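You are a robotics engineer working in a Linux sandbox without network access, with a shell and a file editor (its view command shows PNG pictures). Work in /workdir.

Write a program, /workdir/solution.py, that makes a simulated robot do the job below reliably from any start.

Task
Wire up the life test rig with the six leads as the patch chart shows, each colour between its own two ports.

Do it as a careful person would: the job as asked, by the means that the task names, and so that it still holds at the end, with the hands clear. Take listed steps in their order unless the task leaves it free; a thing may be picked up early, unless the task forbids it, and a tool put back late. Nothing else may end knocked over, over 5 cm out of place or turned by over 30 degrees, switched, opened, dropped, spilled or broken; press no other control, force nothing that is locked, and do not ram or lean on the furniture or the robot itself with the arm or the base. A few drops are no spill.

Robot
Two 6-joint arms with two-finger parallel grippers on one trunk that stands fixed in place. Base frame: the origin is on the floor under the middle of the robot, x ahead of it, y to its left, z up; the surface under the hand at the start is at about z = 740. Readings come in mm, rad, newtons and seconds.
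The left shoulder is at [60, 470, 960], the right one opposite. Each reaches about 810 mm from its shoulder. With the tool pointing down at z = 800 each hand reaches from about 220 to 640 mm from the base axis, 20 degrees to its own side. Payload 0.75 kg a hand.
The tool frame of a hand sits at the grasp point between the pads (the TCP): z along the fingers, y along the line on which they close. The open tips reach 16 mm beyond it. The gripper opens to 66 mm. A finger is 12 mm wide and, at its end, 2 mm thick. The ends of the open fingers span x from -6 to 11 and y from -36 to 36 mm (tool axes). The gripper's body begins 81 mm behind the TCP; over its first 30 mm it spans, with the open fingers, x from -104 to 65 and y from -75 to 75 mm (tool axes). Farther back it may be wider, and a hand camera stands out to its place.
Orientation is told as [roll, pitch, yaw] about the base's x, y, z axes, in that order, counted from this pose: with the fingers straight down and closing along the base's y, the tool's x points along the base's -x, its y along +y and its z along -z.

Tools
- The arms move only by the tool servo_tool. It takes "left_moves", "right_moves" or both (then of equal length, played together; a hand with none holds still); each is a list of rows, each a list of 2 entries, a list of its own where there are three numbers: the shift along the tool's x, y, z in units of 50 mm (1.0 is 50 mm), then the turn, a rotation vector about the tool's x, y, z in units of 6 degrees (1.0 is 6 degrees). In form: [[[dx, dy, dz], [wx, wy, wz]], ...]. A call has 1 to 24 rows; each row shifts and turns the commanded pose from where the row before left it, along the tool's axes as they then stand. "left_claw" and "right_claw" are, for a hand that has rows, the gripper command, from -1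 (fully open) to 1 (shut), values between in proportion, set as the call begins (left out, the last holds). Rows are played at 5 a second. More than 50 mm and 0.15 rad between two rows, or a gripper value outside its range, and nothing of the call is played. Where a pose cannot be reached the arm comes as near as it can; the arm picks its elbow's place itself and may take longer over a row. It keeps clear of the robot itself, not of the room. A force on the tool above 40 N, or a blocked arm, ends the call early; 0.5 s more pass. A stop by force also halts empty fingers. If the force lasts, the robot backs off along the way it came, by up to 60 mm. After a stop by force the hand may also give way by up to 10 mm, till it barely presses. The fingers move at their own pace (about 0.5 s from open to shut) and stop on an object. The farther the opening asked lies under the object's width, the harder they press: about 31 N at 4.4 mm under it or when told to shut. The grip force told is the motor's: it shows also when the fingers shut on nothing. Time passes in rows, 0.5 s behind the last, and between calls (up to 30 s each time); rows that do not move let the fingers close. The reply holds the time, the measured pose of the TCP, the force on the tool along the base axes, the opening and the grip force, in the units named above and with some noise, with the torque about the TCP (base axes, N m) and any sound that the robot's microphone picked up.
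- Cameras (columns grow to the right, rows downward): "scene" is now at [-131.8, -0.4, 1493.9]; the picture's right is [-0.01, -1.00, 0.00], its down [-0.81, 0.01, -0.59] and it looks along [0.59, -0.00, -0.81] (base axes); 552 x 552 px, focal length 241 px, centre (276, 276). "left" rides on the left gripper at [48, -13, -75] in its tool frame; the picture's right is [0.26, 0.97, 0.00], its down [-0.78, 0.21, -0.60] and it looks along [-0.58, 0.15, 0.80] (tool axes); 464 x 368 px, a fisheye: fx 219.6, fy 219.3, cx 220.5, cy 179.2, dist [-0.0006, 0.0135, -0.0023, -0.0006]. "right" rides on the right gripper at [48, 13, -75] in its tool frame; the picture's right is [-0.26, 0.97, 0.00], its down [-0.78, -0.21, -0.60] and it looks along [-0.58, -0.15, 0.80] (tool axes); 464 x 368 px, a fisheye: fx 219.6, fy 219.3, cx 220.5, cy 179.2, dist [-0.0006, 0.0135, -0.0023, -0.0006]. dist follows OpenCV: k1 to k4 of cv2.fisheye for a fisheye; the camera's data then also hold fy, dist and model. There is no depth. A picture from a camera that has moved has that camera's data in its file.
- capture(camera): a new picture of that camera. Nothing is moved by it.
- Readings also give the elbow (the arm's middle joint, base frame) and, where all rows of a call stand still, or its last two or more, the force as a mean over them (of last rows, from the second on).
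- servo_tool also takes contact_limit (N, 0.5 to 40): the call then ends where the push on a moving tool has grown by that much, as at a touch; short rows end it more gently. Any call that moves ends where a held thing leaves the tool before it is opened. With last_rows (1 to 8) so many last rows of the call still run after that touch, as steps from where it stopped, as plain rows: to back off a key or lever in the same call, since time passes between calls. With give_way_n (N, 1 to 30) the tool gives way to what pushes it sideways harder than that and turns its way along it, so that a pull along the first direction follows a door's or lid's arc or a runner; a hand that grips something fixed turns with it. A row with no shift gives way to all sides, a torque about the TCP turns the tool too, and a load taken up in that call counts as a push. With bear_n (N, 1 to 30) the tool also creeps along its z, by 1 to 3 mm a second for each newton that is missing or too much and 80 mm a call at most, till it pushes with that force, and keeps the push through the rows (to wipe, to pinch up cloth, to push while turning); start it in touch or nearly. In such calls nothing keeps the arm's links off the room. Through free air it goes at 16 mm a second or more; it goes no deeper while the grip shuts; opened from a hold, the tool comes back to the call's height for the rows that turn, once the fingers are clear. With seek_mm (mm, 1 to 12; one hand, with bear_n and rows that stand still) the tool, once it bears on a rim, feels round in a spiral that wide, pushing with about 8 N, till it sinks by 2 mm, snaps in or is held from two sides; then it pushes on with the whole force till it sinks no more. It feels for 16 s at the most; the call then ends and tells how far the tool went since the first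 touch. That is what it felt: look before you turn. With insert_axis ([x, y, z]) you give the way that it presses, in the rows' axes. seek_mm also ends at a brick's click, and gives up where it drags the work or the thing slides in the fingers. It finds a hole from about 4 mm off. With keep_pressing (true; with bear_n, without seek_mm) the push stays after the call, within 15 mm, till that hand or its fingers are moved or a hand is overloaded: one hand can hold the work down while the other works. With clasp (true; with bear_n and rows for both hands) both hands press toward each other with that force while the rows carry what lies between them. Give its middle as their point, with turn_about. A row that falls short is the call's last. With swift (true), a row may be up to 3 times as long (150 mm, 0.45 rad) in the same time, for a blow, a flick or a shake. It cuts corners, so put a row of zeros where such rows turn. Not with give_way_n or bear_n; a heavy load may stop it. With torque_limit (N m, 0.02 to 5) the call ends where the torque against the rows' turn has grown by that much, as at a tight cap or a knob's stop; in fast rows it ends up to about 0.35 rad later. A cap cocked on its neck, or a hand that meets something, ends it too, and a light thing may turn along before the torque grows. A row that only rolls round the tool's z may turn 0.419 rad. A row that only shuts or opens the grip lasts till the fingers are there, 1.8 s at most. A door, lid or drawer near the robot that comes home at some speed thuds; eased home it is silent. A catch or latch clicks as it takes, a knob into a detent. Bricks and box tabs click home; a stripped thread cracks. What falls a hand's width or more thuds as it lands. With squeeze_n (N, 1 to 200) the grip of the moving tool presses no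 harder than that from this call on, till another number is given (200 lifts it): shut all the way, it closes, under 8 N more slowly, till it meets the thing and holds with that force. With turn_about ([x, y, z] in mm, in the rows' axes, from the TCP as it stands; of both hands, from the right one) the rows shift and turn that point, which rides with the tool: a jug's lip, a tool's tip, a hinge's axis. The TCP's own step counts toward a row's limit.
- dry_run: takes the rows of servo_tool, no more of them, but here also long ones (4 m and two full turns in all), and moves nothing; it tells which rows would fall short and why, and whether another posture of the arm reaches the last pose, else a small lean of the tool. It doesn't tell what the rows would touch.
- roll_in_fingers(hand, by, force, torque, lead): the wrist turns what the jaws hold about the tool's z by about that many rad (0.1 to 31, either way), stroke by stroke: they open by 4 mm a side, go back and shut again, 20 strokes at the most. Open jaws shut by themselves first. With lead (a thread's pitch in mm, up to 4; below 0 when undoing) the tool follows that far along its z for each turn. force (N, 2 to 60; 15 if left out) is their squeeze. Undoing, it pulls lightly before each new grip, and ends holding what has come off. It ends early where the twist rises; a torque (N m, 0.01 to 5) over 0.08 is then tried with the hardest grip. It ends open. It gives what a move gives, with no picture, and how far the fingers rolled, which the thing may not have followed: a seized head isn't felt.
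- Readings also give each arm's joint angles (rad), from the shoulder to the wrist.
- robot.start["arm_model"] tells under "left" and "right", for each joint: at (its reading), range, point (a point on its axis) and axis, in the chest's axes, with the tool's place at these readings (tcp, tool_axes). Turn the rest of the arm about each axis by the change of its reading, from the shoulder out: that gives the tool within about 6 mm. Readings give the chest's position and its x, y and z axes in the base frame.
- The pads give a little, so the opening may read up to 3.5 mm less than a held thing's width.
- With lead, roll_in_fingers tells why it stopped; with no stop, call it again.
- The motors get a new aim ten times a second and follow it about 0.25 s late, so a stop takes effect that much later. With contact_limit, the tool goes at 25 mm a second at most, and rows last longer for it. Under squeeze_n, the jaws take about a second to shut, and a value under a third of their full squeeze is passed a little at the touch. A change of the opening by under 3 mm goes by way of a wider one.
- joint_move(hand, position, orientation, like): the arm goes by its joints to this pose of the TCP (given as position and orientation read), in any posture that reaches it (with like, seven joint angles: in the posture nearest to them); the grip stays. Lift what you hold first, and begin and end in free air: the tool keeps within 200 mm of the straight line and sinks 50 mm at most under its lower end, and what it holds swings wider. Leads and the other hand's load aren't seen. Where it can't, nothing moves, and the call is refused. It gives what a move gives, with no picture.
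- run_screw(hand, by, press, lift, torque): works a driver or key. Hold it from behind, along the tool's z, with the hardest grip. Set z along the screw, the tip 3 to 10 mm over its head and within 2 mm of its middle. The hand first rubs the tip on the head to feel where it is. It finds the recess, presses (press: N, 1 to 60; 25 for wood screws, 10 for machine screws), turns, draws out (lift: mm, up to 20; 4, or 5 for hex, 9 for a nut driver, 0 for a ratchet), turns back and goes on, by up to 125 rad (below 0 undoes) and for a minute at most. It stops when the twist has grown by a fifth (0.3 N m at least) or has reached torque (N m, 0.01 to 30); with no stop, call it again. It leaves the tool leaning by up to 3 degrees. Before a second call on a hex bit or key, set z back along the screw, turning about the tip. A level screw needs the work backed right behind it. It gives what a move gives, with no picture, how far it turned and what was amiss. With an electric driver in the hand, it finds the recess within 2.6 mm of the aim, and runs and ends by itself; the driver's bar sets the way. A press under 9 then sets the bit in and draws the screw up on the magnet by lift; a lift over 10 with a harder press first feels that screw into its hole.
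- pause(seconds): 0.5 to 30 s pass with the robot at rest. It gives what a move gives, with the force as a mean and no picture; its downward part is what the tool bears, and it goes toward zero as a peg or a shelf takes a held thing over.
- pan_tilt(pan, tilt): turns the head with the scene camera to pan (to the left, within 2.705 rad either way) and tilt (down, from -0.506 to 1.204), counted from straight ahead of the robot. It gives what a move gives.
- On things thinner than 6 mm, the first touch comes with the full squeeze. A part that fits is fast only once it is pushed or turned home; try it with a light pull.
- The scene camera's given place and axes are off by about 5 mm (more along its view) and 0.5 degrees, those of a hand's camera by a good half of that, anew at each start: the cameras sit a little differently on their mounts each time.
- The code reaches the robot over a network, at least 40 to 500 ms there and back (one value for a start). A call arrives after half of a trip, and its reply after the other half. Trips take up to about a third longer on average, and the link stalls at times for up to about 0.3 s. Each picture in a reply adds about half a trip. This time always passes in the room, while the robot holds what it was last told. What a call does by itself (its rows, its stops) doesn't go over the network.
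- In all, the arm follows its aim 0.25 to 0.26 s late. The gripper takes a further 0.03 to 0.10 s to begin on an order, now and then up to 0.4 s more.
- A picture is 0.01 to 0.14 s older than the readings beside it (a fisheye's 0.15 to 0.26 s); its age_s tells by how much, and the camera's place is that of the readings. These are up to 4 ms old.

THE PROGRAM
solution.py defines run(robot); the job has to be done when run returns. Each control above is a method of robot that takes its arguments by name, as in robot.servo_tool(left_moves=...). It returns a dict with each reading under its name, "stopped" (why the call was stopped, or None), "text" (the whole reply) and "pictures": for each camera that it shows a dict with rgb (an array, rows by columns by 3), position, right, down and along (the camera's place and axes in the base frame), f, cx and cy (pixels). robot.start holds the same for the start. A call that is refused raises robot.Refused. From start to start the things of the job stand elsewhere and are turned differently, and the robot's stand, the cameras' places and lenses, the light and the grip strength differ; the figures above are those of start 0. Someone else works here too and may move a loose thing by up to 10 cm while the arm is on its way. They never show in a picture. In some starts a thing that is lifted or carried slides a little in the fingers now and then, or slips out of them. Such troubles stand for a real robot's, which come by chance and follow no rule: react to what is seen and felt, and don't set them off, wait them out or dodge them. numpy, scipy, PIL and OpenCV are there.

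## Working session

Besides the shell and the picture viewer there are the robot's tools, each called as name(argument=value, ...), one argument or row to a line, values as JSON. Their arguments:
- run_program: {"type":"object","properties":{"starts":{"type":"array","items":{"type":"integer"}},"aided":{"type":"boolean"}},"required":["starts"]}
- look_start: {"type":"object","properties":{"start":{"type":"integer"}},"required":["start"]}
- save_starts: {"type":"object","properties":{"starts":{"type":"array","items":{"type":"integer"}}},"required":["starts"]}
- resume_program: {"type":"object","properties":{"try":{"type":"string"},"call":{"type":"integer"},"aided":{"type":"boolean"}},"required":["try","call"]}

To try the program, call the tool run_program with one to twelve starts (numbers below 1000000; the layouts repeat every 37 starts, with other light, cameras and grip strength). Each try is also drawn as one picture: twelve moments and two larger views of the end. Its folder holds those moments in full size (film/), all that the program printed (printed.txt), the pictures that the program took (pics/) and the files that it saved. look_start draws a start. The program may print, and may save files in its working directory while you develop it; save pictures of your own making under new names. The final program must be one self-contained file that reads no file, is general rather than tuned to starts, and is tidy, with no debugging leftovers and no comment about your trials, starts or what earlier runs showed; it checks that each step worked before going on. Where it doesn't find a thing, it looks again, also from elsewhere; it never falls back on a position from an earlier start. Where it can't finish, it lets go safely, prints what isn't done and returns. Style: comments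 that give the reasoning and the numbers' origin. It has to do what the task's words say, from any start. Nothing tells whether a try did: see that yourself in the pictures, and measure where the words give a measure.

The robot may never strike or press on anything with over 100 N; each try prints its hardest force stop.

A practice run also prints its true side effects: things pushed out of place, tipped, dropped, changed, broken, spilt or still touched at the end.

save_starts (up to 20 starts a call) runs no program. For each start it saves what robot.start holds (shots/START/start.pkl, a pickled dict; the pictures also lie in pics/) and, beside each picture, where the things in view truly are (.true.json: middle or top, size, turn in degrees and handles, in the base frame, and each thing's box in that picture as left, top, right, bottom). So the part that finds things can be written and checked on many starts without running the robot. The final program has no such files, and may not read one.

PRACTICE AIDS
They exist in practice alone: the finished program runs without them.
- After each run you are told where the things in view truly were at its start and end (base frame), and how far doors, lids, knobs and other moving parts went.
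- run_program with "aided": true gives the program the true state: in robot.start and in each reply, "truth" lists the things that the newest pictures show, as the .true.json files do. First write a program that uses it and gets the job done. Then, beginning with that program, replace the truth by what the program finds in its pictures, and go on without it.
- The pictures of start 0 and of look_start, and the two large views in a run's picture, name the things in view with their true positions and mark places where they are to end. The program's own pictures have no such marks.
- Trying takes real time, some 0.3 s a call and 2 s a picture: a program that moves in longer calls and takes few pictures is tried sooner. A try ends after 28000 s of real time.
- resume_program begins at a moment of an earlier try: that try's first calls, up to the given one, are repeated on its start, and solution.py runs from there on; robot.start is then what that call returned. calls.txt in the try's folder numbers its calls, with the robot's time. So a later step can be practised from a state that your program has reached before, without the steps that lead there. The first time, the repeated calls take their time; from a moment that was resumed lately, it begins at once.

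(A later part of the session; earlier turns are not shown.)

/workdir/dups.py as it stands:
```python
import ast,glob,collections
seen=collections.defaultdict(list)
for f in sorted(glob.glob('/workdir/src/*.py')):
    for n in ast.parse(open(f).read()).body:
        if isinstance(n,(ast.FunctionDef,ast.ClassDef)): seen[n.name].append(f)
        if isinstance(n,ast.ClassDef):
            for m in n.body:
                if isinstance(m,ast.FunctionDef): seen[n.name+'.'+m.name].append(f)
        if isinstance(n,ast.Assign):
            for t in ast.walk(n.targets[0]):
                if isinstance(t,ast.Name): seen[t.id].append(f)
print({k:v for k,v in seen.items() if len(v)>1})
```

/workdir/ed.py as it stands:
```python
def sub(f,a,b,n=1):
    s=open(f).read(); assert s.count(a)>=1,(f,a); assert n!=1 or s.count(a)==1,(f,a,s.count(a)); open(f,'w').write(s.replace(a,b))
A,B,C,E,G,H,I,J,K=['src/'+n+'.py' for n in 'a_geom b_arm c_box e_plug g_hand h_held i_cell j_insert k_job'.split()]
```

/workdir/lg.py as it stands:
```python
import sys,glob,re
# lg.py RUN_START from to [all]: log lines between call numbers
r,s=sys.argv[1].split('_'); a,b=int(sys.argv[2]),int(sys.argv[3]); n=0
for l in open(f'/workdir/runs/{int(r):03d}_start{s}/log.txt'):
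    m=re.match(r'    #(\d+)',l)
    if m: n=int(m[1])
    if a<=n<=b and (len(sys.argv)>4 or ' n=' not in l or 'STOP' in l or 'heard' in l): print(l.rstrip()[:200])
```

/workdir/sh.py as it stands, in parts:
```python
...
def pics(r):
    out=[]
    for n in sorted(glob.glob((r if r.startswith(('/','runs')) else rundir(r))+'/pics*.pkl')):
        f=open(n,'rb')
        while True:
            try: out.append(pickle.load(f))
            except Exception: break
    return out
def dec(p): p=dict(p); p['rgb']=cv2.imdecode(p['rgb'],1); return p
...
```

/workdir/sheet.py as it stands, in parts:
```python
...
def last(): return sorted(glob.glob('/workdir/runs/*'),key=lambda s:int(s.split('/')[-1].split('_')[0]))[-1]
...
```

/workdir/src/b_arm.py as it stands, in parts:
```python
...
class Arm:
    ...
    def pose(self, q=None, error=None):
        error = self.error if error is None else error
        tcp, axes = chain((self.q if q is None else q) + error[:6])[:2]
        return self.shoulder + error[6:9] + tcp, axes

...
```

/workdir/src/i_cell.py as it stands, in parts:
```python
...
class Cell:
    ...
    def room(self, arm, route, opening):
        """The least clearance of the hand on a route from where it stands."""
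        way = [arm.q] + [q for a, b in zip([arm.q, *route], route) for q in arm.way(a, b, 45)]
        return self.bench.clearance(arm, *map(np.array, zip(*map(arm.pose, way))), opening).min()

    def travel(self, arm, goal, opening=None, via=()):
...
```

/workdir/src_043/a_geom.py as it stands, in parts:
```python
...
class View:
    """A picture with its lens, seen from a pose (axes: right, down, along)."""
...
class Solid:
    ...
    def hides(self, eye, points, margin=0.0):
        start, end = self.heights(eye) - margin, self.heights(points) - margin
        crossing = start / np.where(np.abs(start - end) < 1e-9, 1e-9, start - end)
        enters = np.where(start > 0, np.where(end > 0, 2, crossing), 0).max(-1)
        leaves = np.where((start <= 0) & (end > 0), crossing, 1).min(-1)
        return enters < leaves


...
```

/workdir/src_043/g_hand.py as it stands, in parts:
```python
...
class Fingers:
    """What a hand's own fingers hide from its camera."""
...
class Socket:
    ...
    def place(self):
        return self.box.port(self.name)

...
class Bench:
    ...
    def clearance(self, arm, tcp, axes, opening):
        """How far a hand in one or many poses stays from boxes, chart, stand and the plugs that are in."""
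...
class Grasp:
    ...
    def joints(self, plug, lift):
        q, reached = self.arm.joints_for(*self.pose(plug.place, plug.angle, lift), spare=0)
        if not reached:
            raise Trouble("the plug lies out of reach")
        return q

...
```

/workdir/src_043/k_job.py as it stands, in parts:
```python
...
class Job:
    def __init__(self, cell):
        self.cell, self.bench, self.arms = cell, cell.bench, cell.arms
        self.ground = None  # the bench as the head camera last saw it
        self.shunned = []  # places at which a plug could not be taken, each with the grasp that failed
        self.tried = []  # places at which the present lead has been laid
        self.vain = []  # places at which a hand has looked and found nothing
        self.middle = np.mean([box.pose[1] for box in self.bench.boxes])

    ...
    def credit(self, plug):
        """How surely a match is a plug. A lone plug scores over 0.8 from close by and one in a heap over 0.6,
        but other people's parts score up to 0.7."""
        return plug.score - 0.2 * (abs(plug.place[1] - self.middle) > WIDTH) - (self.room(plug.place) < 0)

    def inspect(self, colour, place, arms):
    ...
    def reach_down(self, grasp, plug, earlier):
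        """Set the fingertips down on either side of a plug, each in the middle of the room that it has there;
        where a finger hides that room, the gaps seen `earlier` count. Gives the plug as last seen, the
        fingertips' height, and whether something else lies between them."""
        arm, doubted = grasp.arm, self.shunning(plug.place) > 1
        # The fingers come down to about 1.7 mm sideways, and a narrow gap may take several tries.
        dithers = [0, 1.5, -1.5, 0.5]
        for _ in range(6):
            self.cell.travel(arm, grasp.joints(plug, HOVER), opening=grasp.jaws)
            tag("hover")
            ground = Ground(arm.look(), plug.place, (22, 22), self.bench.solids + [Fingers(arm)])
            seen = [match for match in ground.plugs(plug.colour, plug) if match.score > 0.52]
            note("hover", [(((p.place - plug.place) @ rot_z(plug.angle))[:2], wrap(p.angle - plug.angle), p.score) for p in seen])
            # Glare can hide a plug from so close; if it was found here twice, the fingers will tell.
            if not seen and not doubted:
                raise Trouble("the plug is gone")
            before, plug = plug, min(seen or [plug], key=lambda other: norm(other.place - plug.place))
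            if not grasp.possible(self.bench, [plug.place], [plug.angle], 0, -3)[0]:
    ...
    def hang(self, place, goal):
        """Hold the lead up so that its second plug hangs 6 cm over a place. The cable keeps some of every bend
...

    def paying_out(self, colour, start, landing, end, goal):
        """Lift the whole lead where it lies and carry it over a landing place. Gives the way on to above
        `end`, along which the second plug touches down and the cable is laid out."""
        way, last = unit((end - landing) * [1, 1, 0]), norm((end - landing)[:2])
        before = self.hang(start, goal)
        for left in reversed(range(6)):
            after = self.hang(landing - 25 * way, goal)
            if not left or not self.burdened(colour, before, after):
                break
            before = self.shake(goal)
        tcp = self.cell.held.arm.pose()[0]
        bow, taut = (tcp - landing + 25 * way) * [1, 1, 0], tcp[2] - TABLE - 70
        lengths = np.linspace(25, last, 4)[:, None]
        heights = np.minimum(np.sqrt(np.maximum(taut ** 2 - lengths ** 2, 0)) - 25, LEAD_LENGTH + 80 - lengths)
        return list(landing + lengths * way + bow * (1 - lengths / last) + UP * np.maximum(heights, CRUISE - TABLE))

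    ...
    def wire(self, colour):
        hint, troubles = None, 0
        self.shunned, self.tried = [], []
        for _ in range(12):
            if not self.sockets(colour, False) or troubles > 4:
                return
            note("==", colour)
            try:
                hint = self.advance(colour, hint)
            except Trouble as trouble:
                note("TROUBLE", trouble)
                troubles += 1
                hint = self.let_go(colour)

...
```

View /workdir/v/a.png

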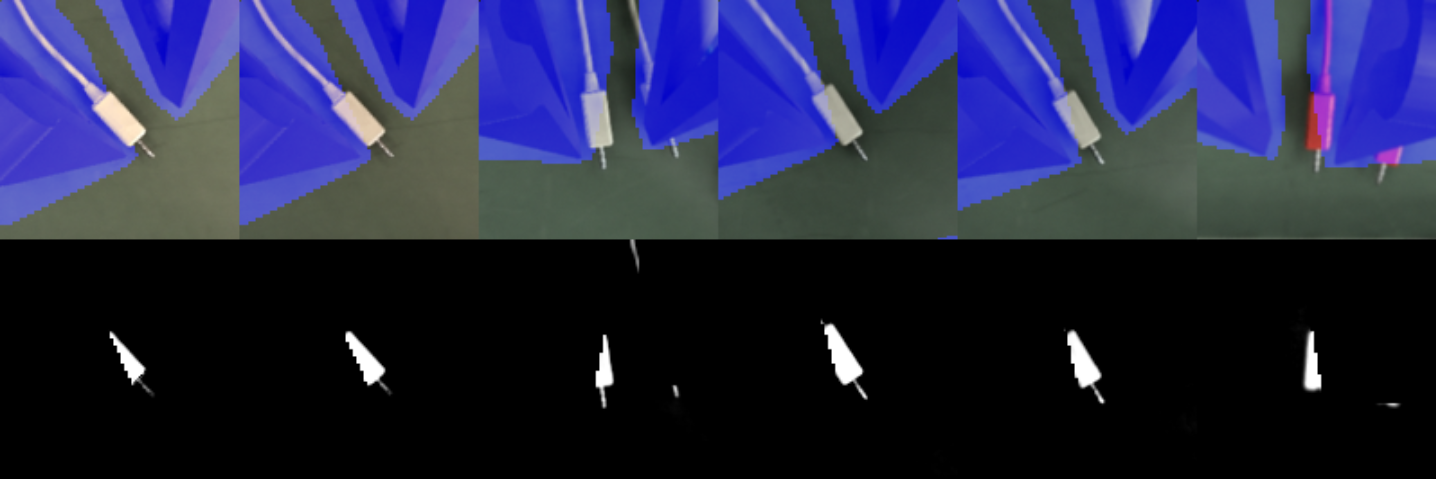

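```bash
cd /workdir && cat > t_x.py <<'EOF'
from t_det import *
X={}
for e in D:
    if e['kind']!='hover': continue
    p=e['p']; tcp,ax=p['pose']; V=View(dec(p),*p['view'])
    if abs(ax[2,2]+np.cos(TILT))>0.03 or ax[2,0]<0 and 0: continue
    class A: sign=1 if p['cam']=='right' else -1; pose=lambda:p['pose']; reading=lambda n:p['state'][p['cam']+'_opening']
    F=Fingers(A); c=np.r_[e['centre'],746.5]; c=c-ax[:,1]*((c-tcp)@ax[:,1]); ys=np.arange(-40,40.)
    h=F.hides(V.position,c+ys[:,None]*ax[:,1],3.0)
    free=ys[~h]
    X.setdefault((e['run'],p['cam'],ax[2,0]>0),[]).append((free.min(),free.max(),((V.position-tcp)@ax)[1]))
for k,v in sorted(X.items(),key=lambda kv:kv[0][::-1]): print(k,len(v),np.median(v,0))
EOF
python t_x.py
```

```text
('043_58', 'left', np.False_) 1 [-40.    39.    -9.73]
('043_87', 'left', np.False_) 1 [-40.    39.   -14.19]
('043_89', 'left', np.False_) 1 [-40.    39.   -11.74]
('043_168', 'right', np.False_) 1 [-40.    39.    14.68]
('043_122', 'left', np.True_) 7 [ -8.    16.   -13.22]
('043_151', 'left', np.True_) 6 [ -9.    16.5  -12.77]
('043_152', 'left', np.True_) 9 [ -7.    17.   -13.91]
('043_154', 'left', np.True_) 9 [ -9.    17.   -12.19]
('043_157', 'left', np.True_) 6 [-10.    16.   -11.16]
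('043_164', 'left', np.True_) 8 [ -6.    17.   -14.54]
('043_168', 'left', np.True_) 7 [ -6.    17.   -14.74]
('043_58', 'left', np.True_) 7 [-10.    16.    -9.75]
('043_61', 'left', np.True_) 6 [ -9.    17.   -12.67]
('043_87', 'left', np.True_) 1 [ -6.    17.   -14.15]
('043_89', 'left', np.True_) 7 [ -9.    16.   -12.25]
('043_92', 'left', np.True_) 8 [ -4.5   17.   -14.26]
('043_122', 'right', np.True_) 7 [-17.     5.    14.91]
('043_151', 'right', np.True_) 7 [-17.     5.    15.27]
('043_152', 'right', np.True_) 6 [-16.5    9.    13.11]
('043_154', 'right', np.True_) 7 [-16.     8.    13.24]
('043_157', 'right', np.True_) 7 [-17.    10.    11.53]
('043_164', 'right', np.True_) 7 [-16.     8.    13.41]
('043_168', 'right', np.True_) 6 [-17.    4.5  15. ]
('043_58', 'right', np.True_) 8 [-17.     9.    12.04]
('043_61', 'right', np.True_) 10 [-18.     2.    16.62]
('043_87', 'right', np.True_) 12 [-16.    10.    10.92]
('043_89', 'right', np.True_) 6 [-16.     9.    13.17]
('043_92', 'right', np.True_) 9 [-17.     1.    15.39]
```

```bash
cd /workdir && grep -h "^front" runs/043_*/log.txt | tr '\n' ' '; grep "^front" runs/043_start168/log.txt; python lg.py 43_87 135 272 | grep -v "pic\|touch\|gaps"; python lg.py 43_87 448 472 all
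```

```text
front 222.50 front 235.00 front 207.50 front 232.50 front 232.50 front 285.50 front 239.50 front 205.00 front 232.00 front 240.00 front 234.50 front 223.00 front 239.50
== black
inspect left (598 214 746) [[(618 192) 1.29 0.91]]
staging 460.59
plan black lead in counter COM left (618 192) 1.29 -0.65 0.35 [(298 74) 1.50 right]
hover [[(0.30 -0.78) -0.03 0.89]]
== black
inspect left (298 74 746) [[(287 70) 1.61 0.90]]
staging 701.84
plan black lead in counter COM right (287 70) 1.61 0.17 0 [(298 -266) -3.48 right]
hover [[(-0.29 -1.87) -0.01 0.92]]
== black
inspect right (298 -266 746) [[(298 -266) -2.25 0.93] [(376 -200) 0.52 0.38]]
staging 722.67
plan black lead in counter COM right (298 -266) -2.25 0.17 0 [(298 -226) -2.87 right]
hover [[(-0.82 0.51) 0.00 0.94]]
== black
inspect right (298 -226 746) [[(295 -226) -2.82 0.93]]
staging 750.68
plan black lead in counter COM right (295 -226) -2.82 0.17 0 [(358 -286) -1.59 right]
hover [[(-1.95 -0.18) 0.00 0.94]]
== black
inspect right (358 -286 746) [[(349 -287) -1.55 0.95]]
staging 732.06
plan black lead in counter COM right (349 -287) -1.55 -0.17 0 [(398 -286) -1.19 right]
hover [[(-0.52 0.98) -0.01 0.93]]
== black
inspect right (398 -286 746) [[(398 -287) -1.19 0.94] [(379 -208) 1.56 0.31]]
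staging 768.45
plan black lead in counter COM right (398 -287) -1.19 0.17 0 [(338 -306) -1.04 right]
hover [[(1.09 0.58) -0.00 0.93]]
== black
inspect right (338 -306 746) [[(338 -305) -1.14 0.90]]
plan black lead in counter COM right (338 -305) -1.14 0.65 0.00 None
hover [[(1.49 0.30) 0.00 0.87]]
    #448 pic 80 scene laid
== yellow
    #449 [740.9] r n=11 (344 -413 879) F (-2.00 0.00 -8.0) op 65.70
    #450 [741.9] r n=1 (344 -413 879) F (-1.00 0.00 -9.0) op 65.70
    #451 pic 81 right inspect
inspect right (318 -406 746) [[(329 -383) -2.10 0.98]]
plan yellow lead in counter 2 right (329 -383) -2.10 0.65 0.00 None
    #452 [744.9] r n=8 (332 -377 798) F (-10.0 -8.0 4.0) op 26.80
    #453 [745.8] r n=1 (332 -377 797) F (-9.0 -7.0 4.0) op 26.80
    #454 pic 82 right hover
hover [[(2.13 0.32) -0.01 0.97]]
gaps (inf inf) (inf inf) False
    #455 [747.5] r n=2 (329 -378 774) F (3.0 2.00 5.0) op 26.80
    #456 [748.7] r n=2 (329 -379 763) F (-10.0 -4.0 6.0) op 26.80
    #457 [750.0] r n=3 (329 -377 753) F (-7.0 -5.0 10.0) op 26.70
    #458 [751.0] r n=1 (330 -377 753) F (-2.00 1.00 6.0) op 26.70
touch (-0.92 0.31 -3.2)
    #459 [752.2] r n=1 (330 -378 753) F (-3.0 -1.00 4.0) op 12.10
    #460 [753.3] r n=2 (330 -377 796) F (10.0 7.0 -7.0) op 12.00
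    #461 [754.3] r n=1 (328 -378 798) F (11.0 8.0 -7.0) op 12.00
    #462 pic 83 right grip
grip (27.6 0.00 29.2) (27.2 -0.35 29.0) 0.01 4.90 12.10
insert (0.73 0.53 1.91 -1.62 0.60 2.24)
land at (378 -506 746) (398 -466 746)
hang (0.11 -0.30 1.43 0.56 2.00 0.84) tail (0.78 -0.56 0.29) twist 0.56 0.00
    #463 [758.4] r n=21 (308 -367 1034) F (2.00 0.00 7.0) op 0.20 STOP stopped in row 13 (right hand): the held thing left the tool; the commanded pose is now the measured one [heard: thud]
TROUBLE the plug slipped out of the fingers
    #464 [759.4] r n=1 (308 -368 1033) F (2.00 -0.00 2.00) op 27.10
== yellow
adrift
    #465 [760.4] r n=1 (308 -368 1033) F (1.00 -1.00 2.00) op 27.10
    #466 [761.3] r n=0 (308 -368 1032) F (0.00 0.00 3.0) op 27.10
    #467 [763.3] r n=6 (286 -500 1025) F (10.0 -0.00 5.0) op 27.10
    #468 pic 84 scene
scene yellow [[(290 -380) -0.99 0.88] [(343 45.4) 2.36 0.79]]
    #469 [766.3] r n=7 (320 -382 882) F (2.00 0.00 6.0) op 66.00
    #470 [767.2] r n=1 (319 -382 880) F (2.00 1.00 6.0) op 66.00
    #471 pic 85 right inspect
inspect right (290 -380 746) [[(290 -376) -1.09 0.94]]
staging 167.89
plan yellow lead in counter 2 right (290 -376) -1.09 0.17 0 [(298 -266) 1.83 right]
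    #472 [773.6] r n=22 (283 -376 797) F (2.00 4.0 6.0) op 26.90
```

```bash
cd /workdir && python lg.py 43_87 1178 1290 all | grep -v "miss\|sight goal\|push\|entry\|survey\|n=1 " | cut -c1-170; python lg.py 43_58 1095 1124
```

```text
    #1178 [1940.8] r n=2 (547 -271 816) F (2.00 0.00 2.00) op 12.30
    #1179 [1942.8] r n=6 (547 -272 834) F (12.0 3.0 -9.0) op 12.30
  pull (10.6 -23.1 9.5)
    #1181 pic 192 right blue
  straighten
TROUBLE the plug sits askew in the fingers
staging 177.09
lay (298 -266) 1.83
land at (623 -502 746)
hang (0.04 0.53 0.73 1.50 1.55 1.79) tail (0.13 -0.65 -0.75) twist 0.27 0.00
    #1182 [1950.6] r n=24 (545 -258 1125) F (-12.0 0.00 -2.00) op 12.30
    #1183 [1954.2] r n=14 (546 -250 1258) F (-22.0 0.00 -10.0) op 12.30
    #1184 pic 193 scene hang
hang (-0.36 0.53 0.73 1.38 1.22 1.83) tail (-0.36 -0.56 -0.75) twist 1.00 0.00
adrift
    #1186 [1956.7] r n=0 (548 -250 1256) F (3.0 -0.00 5.0) op 12.30
    #1187 [1959.3] r n=9 (659 -497 1260) F (-23.0 8.0 -12.0) op 12.30
    #1188 pic 194 scene hang
rider 0.00
    #1189 [1965.4] r n=24 (313 -322 920) F (2.00 -2.00 6.0) op 12.30
    #1190 [1967.2] r n=5 (314 -324 798) F (4.0 -2.00 6.0) op 12.30
    #1191 [1968.9] r n=4 (298 -281 775) F (3.0 -2.00 7.0) op 12.30
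    #1192 [1970.0] r n=2 (296 -275 766) F (-11.0 -2.00 14.0) op 12.40
    #1193 [1971.6] r n=4 (298 -276 754) F (0.00 7.0 16.0) op 12.30
touch (2.90 -2.11 -2.85)
    #1196 [1976.0] r n=4 (300 -278 799) F (8.0 4.0 -9.0) op 26.60
    #1197 pic 195 scene laid
== blue
    #1198 [1981.8] r n=23 (326 -260 881) F (2.00 2.00 5.0) op 66.00
    #1200 pic 196 right inspect
inspect right (298 -266 746) [[(300 -267) 1.94 0.97] [(317 -349) -2.81 0.30]]
plan blue lead in counter 3 right (300 -267) 1.94 0.65 0.00 None
    #1201 [1989.1] r n=24 (301 -280 821) F (4.0 -0.00 5.0) op 26.90
    #1204 pic 197 right hover
hover [[(0.83 -2.67) 0.01 0.88]]
gaps (inf inf) (inf inf) False
    #1205 [1992.6] r n=2 (303 -278 776) F (-7.0 -4.0 7.0) op 26.90
    #1206 [1993.8] r n=2 (303 -278 762) F (-8.0 -3.0 7.0) op 26.90
    #1207 [1995.2] r n=3 (302 -278 754) F (-9.0 -3.0 12.0) op 27.30
touch (-0.13 -0.43 -2.96)
    #1210 [1998.7] r n=3 (305 -278 798) F (10.0 5.0 -9.0) op 11.80
    #1212 pic 198 right grip
grip (26.8 -0.00 28.9) (26.1 0.29 28.3) 0.00 4.20 11.80
insert (0.18 0.50 1.96 1.62 0.64 -2.19)
land at (304 -456 746) (338 -426 746)
hang (0.88 -0.20 1.33 -0.55 1.99 -0.77) tail (-0.06 0.96 0.29) twist 0.60 0.00
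    #1213 [2006.2] r n=24 (301 -310 1103) F (1.00 -0.00 -8.0) op 11.90
    #1214 [2009.4] r n=12 (295 -334 1224) F (-5.0 -8.0 -13.0) op 11.90
    #1215 pic 199 scene hang
hang (0.49 -0.34 1.57 -0.98 2.10 -1.42) tail (0.05 0.97 -0.25) twist 0.51 0.00
    #1216 [2012.1] r n=7 (278 -515 1242) F (4.0 3.0 7.0) op 11.80
    #1217 pic 200 scene hang
rider 0.00
    #1218 [2018.2] r n=24 (522 -264 959) F (3.0 -0.00 4.0) op 11.80
    #1219 [2020.0] r n=5 (519 -263 852) F (4.0 -0.00 4.0) op 11.80
    #1221 pic 201 right blue
    #1222 [2023.7] r n=6 (520 -261 853) F (6.0 -0.00 0.00) op 11.80
    #1223 [2025.7] r n=6 (515 -261 848) F (7.0 -0.00 -0.00) op 11.80
    #1224 [2027.4] r n=5 (512 -262 837) F (3.0 -1.00 5.0) op 11.80
    #1225 [2032.2] r n=20 (505 -258 836) F (-10.0 -5.0 8.0) op 11.80
  lap 22 (-0.61 18.2 -1.09)
    #1226 [2034.0] r n=5 (506 -257 836) F (-10.0 -6.0 8.0) op 11.80
    #1228 pic 202 right blue
FEEL -2.94
    #1229 [2038.0] r n=7 (525 -264 847) F (6.0 1.00 1.00) op 11.80
    #1230 [2039.9] r n=6 (527 -262 849) F (6.0 0.00 0.00) op 11.80
    #1231 [2041.7] r n=5 (523 -262 834) F (2.00 -1.00 5.0) op 11.80
    #1232 [2042.8] r n=2 (522 -264 829) F (-4.0 1.00 9.0) op 11.80
    #1233 [2044.0] r n=2 (523 -264 828) F (-5.0 -4.0 17.0) op 11.80
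    #1234 [2045.2] r n=2 (524 -264 827) F (-7.0 -4.0 22.0) op 11.80
    #1235 [2046.3] r n=2 (524 -264 826) F (-5.0 -4.0 24.0) op 11.80
    #1236 [2047.5] r n=2 (524 -264 827) F (-5.0 -0.00 2.00) op 11.80
    #1237 [2049.1] r n=4 (523 -264 826) F (-2.00 -2.00 2.00) op 12.70  [0.10 3.10]
    #1238 [2050.2] r n=2 (523 -264 826) F (-1.00 -0.00 0.00) op 12.00  [0.10 29.10]
  eased (-0.26 0.04 -9.4)
    #1239 [2051.4] r n=2 (523 -264 826) F (-4.0 -4.0 16.0) op 12.00
    #1240 [2052.6] r n=2 (523 -264 826) F (-4.0 -4.0 18.0) op 12.00
    #1241 [2053.8] r n=2 (523 -264 825) F (-8.0 -1.00 18.0) op 12.00
    #1242 [2055.0] r n=2 (523 -264 823) F (-2.00 -2.00 23.0) op 12.00
    #1243 [2056.2] r n=2 (523 -264 822) F (-4.0 -0.00 22.0) op 12.00  [heard: snap]
    #1244 [2057.3] r n=2 (523 -264 821) F (-8.0 -2.00 26.0) op 12.00
PECK 0 True 14.63 seen (0.36 0.52 -1.87) (0.00 0.00 0.00) 0
    #1245 [2058.5] r n=2 (523 -264 821) F (-8.0 -1.00 3.0) op 12.00
    #1246 [2059.7] r n=2 (522 -264 822) F (-0.00 0.00 -12.0) op 12.00
  draw 7 (-0.47 0.43 -14.1)
    #1248 pic 203 right blue
standing -0.49
    #1249 [2062.4] r n=2 (522 -264 822) F (-4.0 1.00 -0.00) op 12.00
    #1251 [2065.3] r n=5 (510 -293 862) F (12.0 3.0 -8.0) op 21.90
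== blue
    #1252 [2070.9] r n=24 (365 -438 880) F (3.0 -0.00 6.0) op 65.60
    #1254 pic 204 right inspect
inspect right (338 -426 746) []
    #1255 [2074.8] r n=7 (286 -499 1024) F (11.0 -0.00 2.00) op 65.60
    #1256 pic 205 scene
wide sample 0.34 0.76 (-15.0 -20.0 0.27)
MOVED sample 0.76 (-15.0 -20.0 0.27)
    #1257 [2081.0] l n=19 (314 -76 936) F (-7.0 22.0 -3.0) op 65.70
    #1260 [2085.7] l n=11 (492 73 944) F (14.0 -12.0 0.00) op 65.70
    #1263 [2091.0] l n=14 (426 -28.7 920) F (2.00 -2.00 4.0) op 65.70
    #1266 [2098.3] l n=24 (366 6.7 902) F (1.00 -2.00 5.0) op 65.70
    #1269 [2105.2] l n=22 (282 496 1024) F (-4.0 -1.00 -6.0) op 65.70
    #1270 [2108.8] r n=14 (394 -117 937) F (-14.0 -14.0 -4.0) op 65.60
    #1273 [2113.1] r n=8 (520 -222 951) F (12.0 7.0 -1.00) op 65.60
    #1276 [2119.6] r n=19 (416 -127 917) F (2.00 2.00 5.0) op 65.60
    #1279 [2127.0] r n=24 (364 -202 933) F (11.0 8.0 -3.0) op 65.60
    #1280 [2129.4] r n=8 (350 -222 900) F (2.00 2.00 6.0) op 65.60
boxes [(363 -106 0.29) (513 19.2 -0.05) (532 -195 0.03)] shift (-18.3 -5.5) [(-0.00 0.00 -0.00 0.02 -0.00 -0.03 -0.08 -0.24 -0.14 -2.22 -0.62 2.59 -0.00 -0.00 -0.00) (0.0
    #1283 [2136.3] r n=19 (288 -500 1030) F (-8.0 2.00 -7.0) op 65.60
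    #1284 pic 214 scene
scene blue [[(454 -315) 1.59 0.77]]
    #1285 [2140.0] r n=12 (486 -316 878) F (4.0 1.00 4.0) op 65.60
    #1287 pic 215 right inspect
inspect right (454 -315 746) [[(452 -313) -1.74 0.95]]
staging 28.65
plan blue lead in sample B right (452 -313) -1.74 -0.17 0 [(395 -486) -2.10 right]
    #1288 [2146.1] r n=16 (451 -316 798) F (4.0 1.00 5.0) op 26.90
    #1290 pic 216 right hover
hover [[(0.42 1.10) -0.01 0.95]]
gaps (inf inf) (inf inf) False
== blue
    #1100 pic 186 right inspect
inspect right (368 -414 746) []
    #1102 pic 187 scene
scene blue [[(413 -314) -3.03 0.88] [(494 -275) 0.83 0.39]]
    #1105 pic 188 right inspect
inspect right (413 -314 746) [[(414 -312) -2.78 0.59] [(475 -248) 1.23 0.44] [(463 -282) -1.93 0.31]]
    #1108 pic 189 right inspect
inspect right (494 -275 746) [[(456 -239) 1.56 0.42] [(456 -274) -1.57 0.30]]
TROUBLE no plug to be had
== blue
    #1110 pic 190 scene
scene blue [[(413 -314) -3.03 0.88] [(503 -261) 0.94 0.39]]
    #1113 pic 191 right inspect
inspect right (413 -314 746) [[(414 -313) -2.78 0.57] [(478 -242) 1.24 0.46] [(463 -283) -1.93 0.32]]
    #1116 pic 192 right inspect
inspect right (503 -261 746) [[(453 -239) 1.58 0.40] [(448 -289) -1.76 0.32]]
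TROUBLE no plug to be had
== blue
    #1118 pic 193 scene
wide counter 0.50 0.50 (0.00 0.00 -0.03)
scene blue [[(413 -314) -3.03 0.88] [(495 -273) 0.85 0.41]]
    #1121 pic 194 right inspect
inspect right (413 -314 746) [[(417 -316) -2.84 0.87] [(478 -290) 0.54 0.50]]
staging 40.05
plan blue lead in sample B right (417 -316) -2.84 0.17 0 [(308 -374) -2.33 right]
    #1124 pic 195 right hover
hover [[(1.33 -3.8) 0.05 0.83]]
gaps (inf inf) (inf inf) False
```

```bash
cd /workdir && cat > st_box.py <<'EOF'
import sys,glob,re,numpy as np
from sh import pics
for d in sorted(glob.glob(f'runs/{int(sys.argv[1]):03d}_*')):
    P=pics(d); last={}; N={int(m[2]):m[1] for m in re.finditer(r'#(\d+) pic (\d+)',open(d+'/log.txt').read())}; out=''
    for k,p in enumerate(P):
        names=[t['name'] for t in p['truth'] or []]
        for t in p['truth'] or []:
            if 'plug' in t['name'] or 'lead' in t['name'] or names.count(t['name'])>1 or 'yaw' not in t or 'centre' not in t: continue
            v=np.r_[t['centre'],t['yaw']]
            if t['name'] in last and np.abs(v-last[t['name']][1]).max()>1.5 and np.abs(v-last[t['name']][1]).max()<90: out+=f" {t['name']} #{N[last[t['name']][0]]}-{N[k]} pic{k} {v-last[t['name']][1]};"
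            last[t['name']]=(k,v)
    print(d[5:],out[:700])
EOF
python st_box.py 43
```

```text
043_start122 
043_start151 
043_start152  bright switch #662-665 pic122 [58. 37.  0.  4.]; bright switch #665-668 pic123 [-58. -37.   0.  -4.];
043_start154 
043_start157 
043_start164 
043_start168 
043_start58 
043_start61 
043_start87 
043_start89 
043_start92 
```

```bash
cd /workdir && python - <<'EOF'
from sh import pics
P=pics('runs/043_start87')
print([ (t['name'],list(t)) for t in P[205]['truth'] if 'plug' not in t['name']][:14])
EOF
python sh.py 0.8 3 43_87 80 150 193 194 195 205
```

```text
[('red lead', ['name', 'centre', 'corners', 'top_z']), ('green lead', ['name', 'centre', 'corners', 'top_z']), ('black lead', ['name', 'centre', 'corners', 'top_z']), ('yellow lead', ['name', 'centre', 'corners', 'top_z']), ('blue lead', ['name', 'centre', 'corners', 'top_z']), ('white lead', ['name', 'centre', 'corners', 'top_z'])]
```

View /workdir/v/a.png

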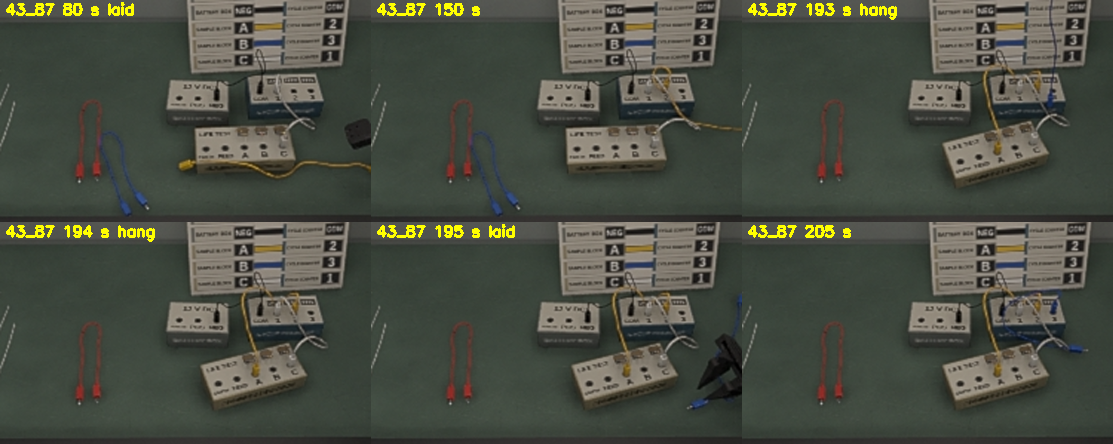

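```bash
cd /workdir && python lg.py 43_87 975 1062 all | grep -v "miss\|push\|entry\|survey\|n=1 " | cut -c1-150
```

```text
    #975 [1608.4] r n=5 (356 -87 818) F (-1.00 -6.0 7.0) op 11.70
    #976 [1609.5] r n=2 (356 -86 818) F (4.0 2.00 8.0) op 11.70
    #977 [1610.7] r n=2 (356 -86 811) F (5.0 2.00 9.0) op 11.70
    #978 [1611.9] r n=2 (356 -86 805) F (1.00 -3.0 15.0) op 11.70  [heard: snap]
    #979 [1613.0] r n=2 (356 -86 805) F (-3.0 -7.0 26.0) op 11.70
PECK 0 True 14.20 seen (-0.45 -1.05 -0.93) (0.00 0.00 0.00) 0
    #980 [1614.2] r n=2 (356 -86 805) F (-1.00 -4.0 4.0) op 11.70
    #981 [1615.4] r n=2 (356 -86 806) F (2.00 3.0 -11.0) op 11.70
  draw 7 (-0.71 0.09 -13.7)
    #983 pic 159 right yellow
sight goal (-0.19 0.72 -0.09) tip (24.9 -0.05 26.9) -0.04 5.07 off (0.69 0.12 -14.1)
standing 0.26
    #984 [1618.1] r n=2 (356 -86 806) F (1.00 1.00 2.00) op 11.70
    #986 [1621.1] r n=5 (322 -87 843) F (4.0 12.0 -8.0) op 21.90
== blue
    #987 [1626.7] r n=24 (283 -460 1009) F (2.00 1.00 -9.0) op 21.90
    #988 [1627.8] r n=2 (279 -498 1019) F (-1.00 2.00 -8.0) op 21.90
    #989 pic 160 scene
scene blue [[(259 144) -2.48 0.95] [(240 176) -2.57 0.92]]
    #990 [1632.7] l n=16 (280 124 885) F (3.0 -2.00 4.0) op 66.00
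    #992 pic 161 left inspect
inspect left (259 144 746) [[(260 140) -2.47 0.96] [(236 171) -2.62 0.94]]
staging 386.96
plan blue lead in counter 3 left (260 140) -2.47 0.17 0 [(298 74) -3.14 right]
    #993 [1640.3] l n=21 (260 140 799) F (1.00 -2.00 6.0) op 27.10
    #995 pic 162 left hover
hover [[(-0.15 0.05) -0.01 0.93]]
gaps (inf inf) (inf inf) False
    #996 [1642.9] l n=2 (258 141 779) F (-5.0 8.0 6.0) op 27.10
    #997 [1644.1] l n=2 (259 141 766) F (-6.0 7.0 5.0) op 27.10
    #998 [1645.7] l n=4 (260 139 758) F (4.0 0.00 19.0) op 27.80
touch (-0.01 1.76 -1.36)
    #1001 [1649.0] l n=2 (257 140 801) F (-1.00 2.00 -8.0) op 11.80
land at (610 327 746)
hang (-0.57 0.21 1.07 -1.42 2.01 -1.59) tail (0.43 0.14 -0.89) twist 0.60 0.00
    #1002 [1653.4] l n=18 (249 142 1273) F (-12.0 6.0 -9.0) op 11.80
    #1003 pic 163 scene hang
hang (-0.26 0.35 0.67 0.00 1.63 -0.26) tail (0.79 0.08 0.61) twist 0.12 0.00
    #1004 [1658.6] l n=19 (553 337 1202) F (-16.0 5.0 -14.0) op 11.80
    #1005 pic 164 scene hang
rider 0.00
    #1006 [1664.7] l n=24 (295 69 802) F (2.00 -2.00 4.0) op 11.80
    #1007 [1665.9] l n=2 (296 74 779) F (2.00 -3.0 4.0) op 11.80
    #1008 [1667.0] l n=2 (294 73 764) F (-5.0 9.0 5.0) op 11.80
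    #1009 [1668.4] l n=3 (295 71 758) F (-9.0 12.0 12.0) op 11.80
touch (1.56 1.94 -1.45)
    #1012 [1672.2] l n=4 (295 74 798) F (-2.00 2.00 -6.0) op 27.20
    #1013 pic 165 scene laid
== blue
    #1014 [1675.0] l n=8 (319 55 879) F (-8.0 15.0 -1.00) op 65.70
    #1016 pic 166 left inspect
inspect left (298 74 746) [[(281 75) -2.96 0.96]]
staging 219.22
plan blue lead in counter 3 right (281 75) -2.96 -0.17 0 [(318 -406) -1.57 right]
    #1017 [1681.5] l n=16 (286 493 1025) F (9.0 0.00 6.0) op 65.70
    #1018 [1687.2] r n=24 (280 76 798) F (2.00 5.0 5.0) op 27.10
    #1020 pic 167 right hover
hover [[(-2.46 -0.08) -0.02 0.91]]
gaps (inf inf) (inf inf) False
    #1021 [1689.8] r n=2 (276 74 777) F (-3.0 -10.0 3.0) op 27.10
    #1022 [1691.0] r n=2 (277 76 765) F (-3.0 -10.0 4.0) op 27.10
    #1023 [1692.5] r n=3 (276 76 757) F (-7.0 -14.0 11.0) op 27.60
touch (0.11 -0.96 -0.95)
    #1026 [1695.8] r n=2 (276 73 790) F (4.0 7.0 -6.0) op 12.10
land at (318 84 746)
hang (1.11 0.24 0.90 0.05 1.30 -0.53) tail (-0.15 0.89 0.42) twist 0.31 0.00
    #1027 [1700.4] r n=19 (280 7.3 1215) F (6.0 16.0 10.0) op 12.10
    #1028 pic 168 scene hang
hang (1.05 0.34 0.86 0.10 1.04 -0.82) tail (-0.38 0.81 0.46) twist 0.57 0.00
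    #1029 [1702.5] r n=4 (342 46.4 1204) F (-10.0 -16.0 -12.0) op 12.10
    #1030 pic 169 scene hang
rider 0.00
    #1031 [1708.7] r n=24 (318 -364 822) F (3.0 -0.00 6.0) op 12.10
    #1033 [1711.2] r n=4 (316 -412 777) F (3.0 3.0 6.0) op 12.10
    #1034 [1712.4] r n=2 (314 -411 764) F (4.0 -0.00 6.0) op 12.10
    #1035 [1713.8] r n=3 (314 -411 757) F (-2.00 -2.00 26.0) op 12.10
touch (-0.22 -0.07 -0.59)
    #1038 [1717.5] r n=4 (315 -412 800) F (-2.00 0.00 -11.0) op 26.80
    #1039 pic 170 scene laid
== blue
    #1040 [1722.5] r n=19 (346 -411 879) F (3.0 0.00 6.0) op 66.00
    #1042 pic 171 right inspect
inspect right (318 -406 746) [[(320 -394) -1.42 0.95]]
plan blue lead in counter 3 right (320 -394) -1.42 0.65 0.00 None
    #1043 [1727.6] r n=13 (312 -384 795) F (4.0 3.0 5.0) op 26.90
    #1045 pic 172 right hover
hover [[(1.30 0.62) 0.01 0.87]]
gaps (inf inf) (inf inf) False
    #1046 [1730.2] r n=2 (314 -386 776) F (2.00 4.0 4.0) op 26.90
    #1047 [1731.4] r n=2 (314 -387 763) F (2.00 4.0 4.0) op 26.90
    #1048 [1732.7] r n=3 (314 -388 753) F (-9.0 -9.0 11.0) op 27.30
touch (1.00 1.21 -3.1)
    #1051 [1736.0] r n=2 (314 -385 796) F (7.0 5.0 -9.0) op 12.00
    #1053 pic 173 right grip
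grip (25.7 0.00 28.2) (25.2 0.75 29.4) -0.09 4.82 12.00
insert (0.18 0.51 1.88 1.33 0.64 -1.97)
land at (304 -456 746) (338 -426 746)
hang (0.91 -0.17 1.71 -1.51 2.10 -1.39) tail (-0.12 0.65 -0.75) twist 0.81 0.00
    #1054 [1742.0] r n=16 (308 -424 1268) F (-6.0 -7.0 -9.0) op 11.90  [heard: thud]
    #1055 pic 174 scene hang
hang (0.49 -0.34 1.57 -0.98 2.10 -1.42) tail (0.05 0.97 -0.25) twist 0.44 0.00
    #1056 [1744.5] r n=6 (278 -514 1241) F (-0.00 2.00 -6.0) op 11.90
    #1057 pic 175 scene hang
rider 0.00
    #1058 [1750.7] r n=24 (520 -267 899) F (2.00 -1.00 4.0) op 11.90
    #1059 [1751.8] r n=2 (519 -268 853) F (4.0 0.00 4.0) op 11.90
    #1061 pic 176 right blue
sight goal (-0.08 -0.60 -0.04) tip (26.4 0.03 24.9) 0.12 5.29 off (-7.4 0.36 15.5)
  straighten
    #1062 [1755.8] r n=7 (524 -278 847) F (11.0 0.00 -7.0) op 11.90
```

```bash
cd /workdir && cat sh.py | head -40; python sh.py 1 3 43_87 165 168 169 170 174 175
```

```text
import sys,glob,pickle,cv2,numpy as np
from sheet import sheet
def rundir(r):
    if '_' in r: a,b=r.split('_'); return f'/workdir/runs/{int(a):03d}_start{b}'
    return glob.glob(f'/workdir/runs/{int(r):03d}_*')[0]
def pics(r):
    out=[]
    for n in sorted(glob.glob((r if r.startswith(('/','runs')) else rundir(r))+'/pics*.pkl')):
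        f=open(n,'rb')
        while True:
            try: out.append(pickle.load(f))
            except Exception: break
    return out
def dec(p): p=dict(p); p['rgb']=cv2.imdecode(p['rgb'],1); return p
if __name__=='__main__':
    from lib0 import project
    sc=float(sys.argv[1]); cols=int(sys.argv[2]); ims=[]
    for a in sys.argv[3:]:
        if '_' in a: P=pics(a); r=a; continue
        for i in (range(*map(int,a.split(':'))) if ':' in a else [int(a)]):
            if i>=len(P): break
            p=dec(P[i]); im=p['rgb']
            if p['cam']=='scene':
                c=project(p,[400,50,780]).astype(int); im=cv2.resize(im[c[1]-95:c[1]+55,c[0]-95-30:c[0]+95+30],(464,int(464*150/250)),interpolation=cv2.INTER_CUBIC)
            else: im=im[::-1,::-1]
            im=cv2.resize(im,None,fx=sc,fy=sc,interpolation=cv2.INTER_CUBIC)
            cv2.putText(im,f"{r} {i%len(P)} {p['cam'][0]} {p['tag']}",(5,14),0,0.5,(255,255,0),2); ims.append(im)
    sheet(ims,cols)
```

View /workdir/v/a.png

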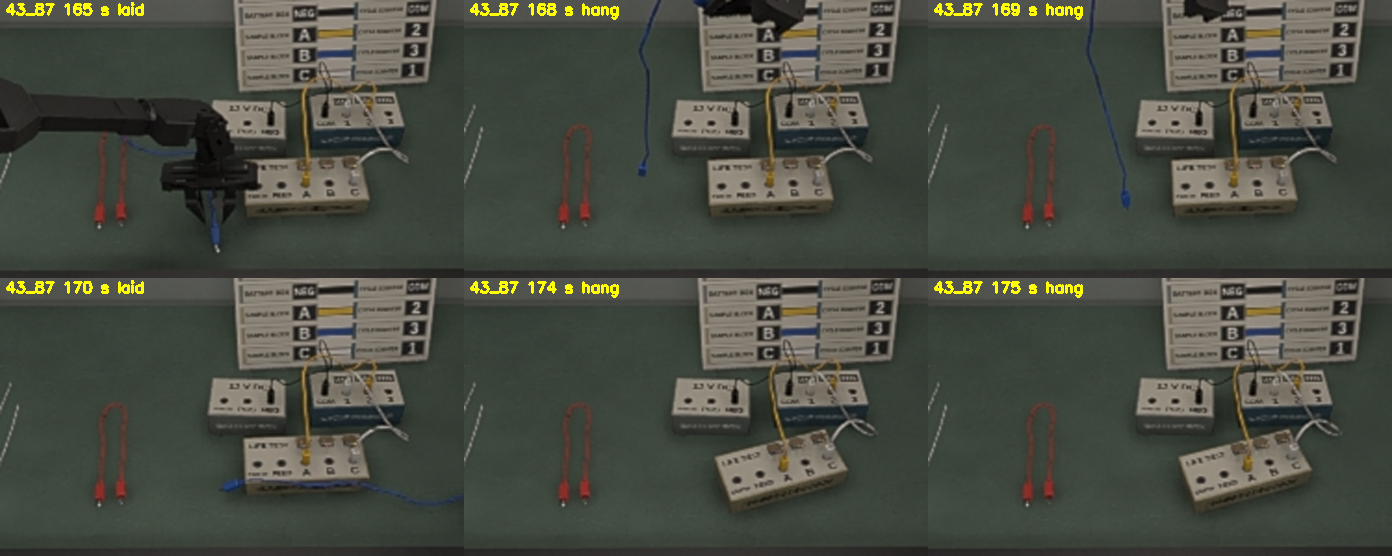

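```bash
cd /workdir && cat > e1.py <<'EOF'
from ed import *
sub(K,'''        self.vain = []  #''','''        self.ends = []  # where the ends of the present lead came to lie when it was last laid out
        self.vain = []  #''')
sub(K,"self.shunned, self.tried = [], []","self.shunned, self.tried, self.ends = [], [], []")
sub(K,'''- (self.room(plug.place) < 0)
''','''- (self.room(plug.place) < 0 or plug.place[0] < self.cell.front - 5)
''')
sub(K,'''            self.cell.travel(arm, grasp.joints(plug, HOVER), opening=grasp.jaws)
''','''            # The camera looks along one finger, which hides a side of the plug unless the jaws open wider.
            roomy = self.bench.clearance(arm, *grasp.pose(plug.place, plug.angle, HOVER - 15), grasp.jaws + 16) > 5
            self.cell.travel(arm, grasp.joints(plug, HOVER), opening=grasp.jaws + 16 * int(roomy))
''')
sub(K,'''    def paying_out(self, colour, start, landing, end, goal):
''','''    def lifting_place(self, start):
        """Over which place to lift a lead that is held at `start`. Its second plug is dragged there and could
        hook on a box, so a lead that was laid out past one is lifted from beyond it, as far as the arm reaches."""
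        trail = np.linspace(max(self.ends + [start], key=lambda end: norm(end - start)), start, 20)
        blocked, near = self.room(trail) < 25, norm((trail - self.cell.held.arm.shoulder)[:, :2], axis=1) < 580
        return trail[max(blocked.argmax() - 1, near.argmax())] if blocked.any() and near.any() else start

    def paying_out(self, colour, start, landing, end, goal):
''')
sub(K,'''        before = self.hang(start, goal)
''','''        start, self.ends = self.lifting_place(start), []
        before = self.hang(start, goal)
''')
sub(K,'''        tcp = self.cell.held.arm.pose()[0]
        bow,''','''        tcp, self.ends = self.cell.held.arm.pose()[0], [landing, end]
        bow,''')
EOF
python e1.py && python dups.py && python t_smoke.py 44 s | tail -5; python t_smoke2.py | tail; cat t_smoke2.py; cat solution.py
```

```text
{}
44 yellow | l t0 0.2 lay (291 141) -1.6 147 | r t0 -0.4 lay (291 -379) 2.9 220 land d276 | r c2 b1 | r sA b1 cpu 3.8 sim 166
44 blue | l t0 0.2 lay (291 141) -1.6 146 | r t0 -0.4 lay (291 -379) 2.9 220 land d245 | r c3 b1 | r sB b1 cpu 4.1 sim 167
44 red land d274 | l bPOS b1 | l sFEED b1 cpu 1.3 sim 63
44 green | r t0 0.6 lay (311 181) 1.0 39 land d260 | l bEARTH b1 | l sEARTH b1 cpu 3.4 sim 140
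swift rows 1168
Counter({'  miss': 419, '  push': 342, '  entry': 272, 'sight goal': 212, 'PECK': 86, 'FEEL': 84, '  eased': 42, '  lap': 34, '  pull': 26, '  straighten': 15, 'the plug has pivoted in the fingers': 12, 'standing': 8, 'ok': 7, 'the plug does not go in': 6})
# runs every branch of Insertion.run on the kinematic stand-in, with random outcomes
from fake import *
from sh import pics,dec
import dev,random,collections
C=collections.Counter()
class LL:
    def say(s,*a): C[a[0]]+=1
    def keep(s): pass
dev.L=LL()
s=39; P=[p for p in pics('30_39') if p['tag']=='black']
for k in range(25):
    random.seed(k)
    cell=cell_from(sorted(glob.glob(f'runs/030_start{s}/state*.pkl'),key=lambda f:int(f.split('state')[-1][:-4]))[0],s-37); job=Job(cell)
    (socket,taker),*later=job.course('black'); grasp=Grasp(taker); plug=Plug(None,np.zeros(3),0.,1.); grip=grasp.grip(plug,*grasp.pose(plug.place,0.))
    taker.play([taker.aim],opening=0); cell.held=grasp
    ins=Insertion(cell,taker,socket,grip)
    def sight():
        v=taker.view(dec(P[0])) ; tcp,axes=taker.pose(); p0=P[0]; pos,ax=p0['view']; t0,a0=p0['pose']
        v=View(dec(p0),tcp+axes@((pos-t0)@a0),axes@a0.T@ax); ins.eye=v.position; grip.take(v,tcp,axes)
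        ins.goal=socket.place+UP*random.choice([0,0,0,0,-4,4,8])
    ins.sight=sight
    d0=ins.depth
    ins.depth=lambda: np.float64(min(d0(),floor[0]))
    floor=[0]; lo=ins.lower
    def lower(f): floor[0]=random.choice([0,0,0,0,-4,5,9,13]); return lo(f)
    ins.lower=lower; ins.snapped=lambda:random.random()<0.01
    if k%3==0: ins.pull=lambda:False
    try: ins.approach(); ins.run(); C['ok']+=1
    except Trouble as e: C[str(e)]+=1
print(C)
import sys; sys.path.insert(0,'/workdir')
from dev import *
def run(robot): go(robot, cap=2400)
```

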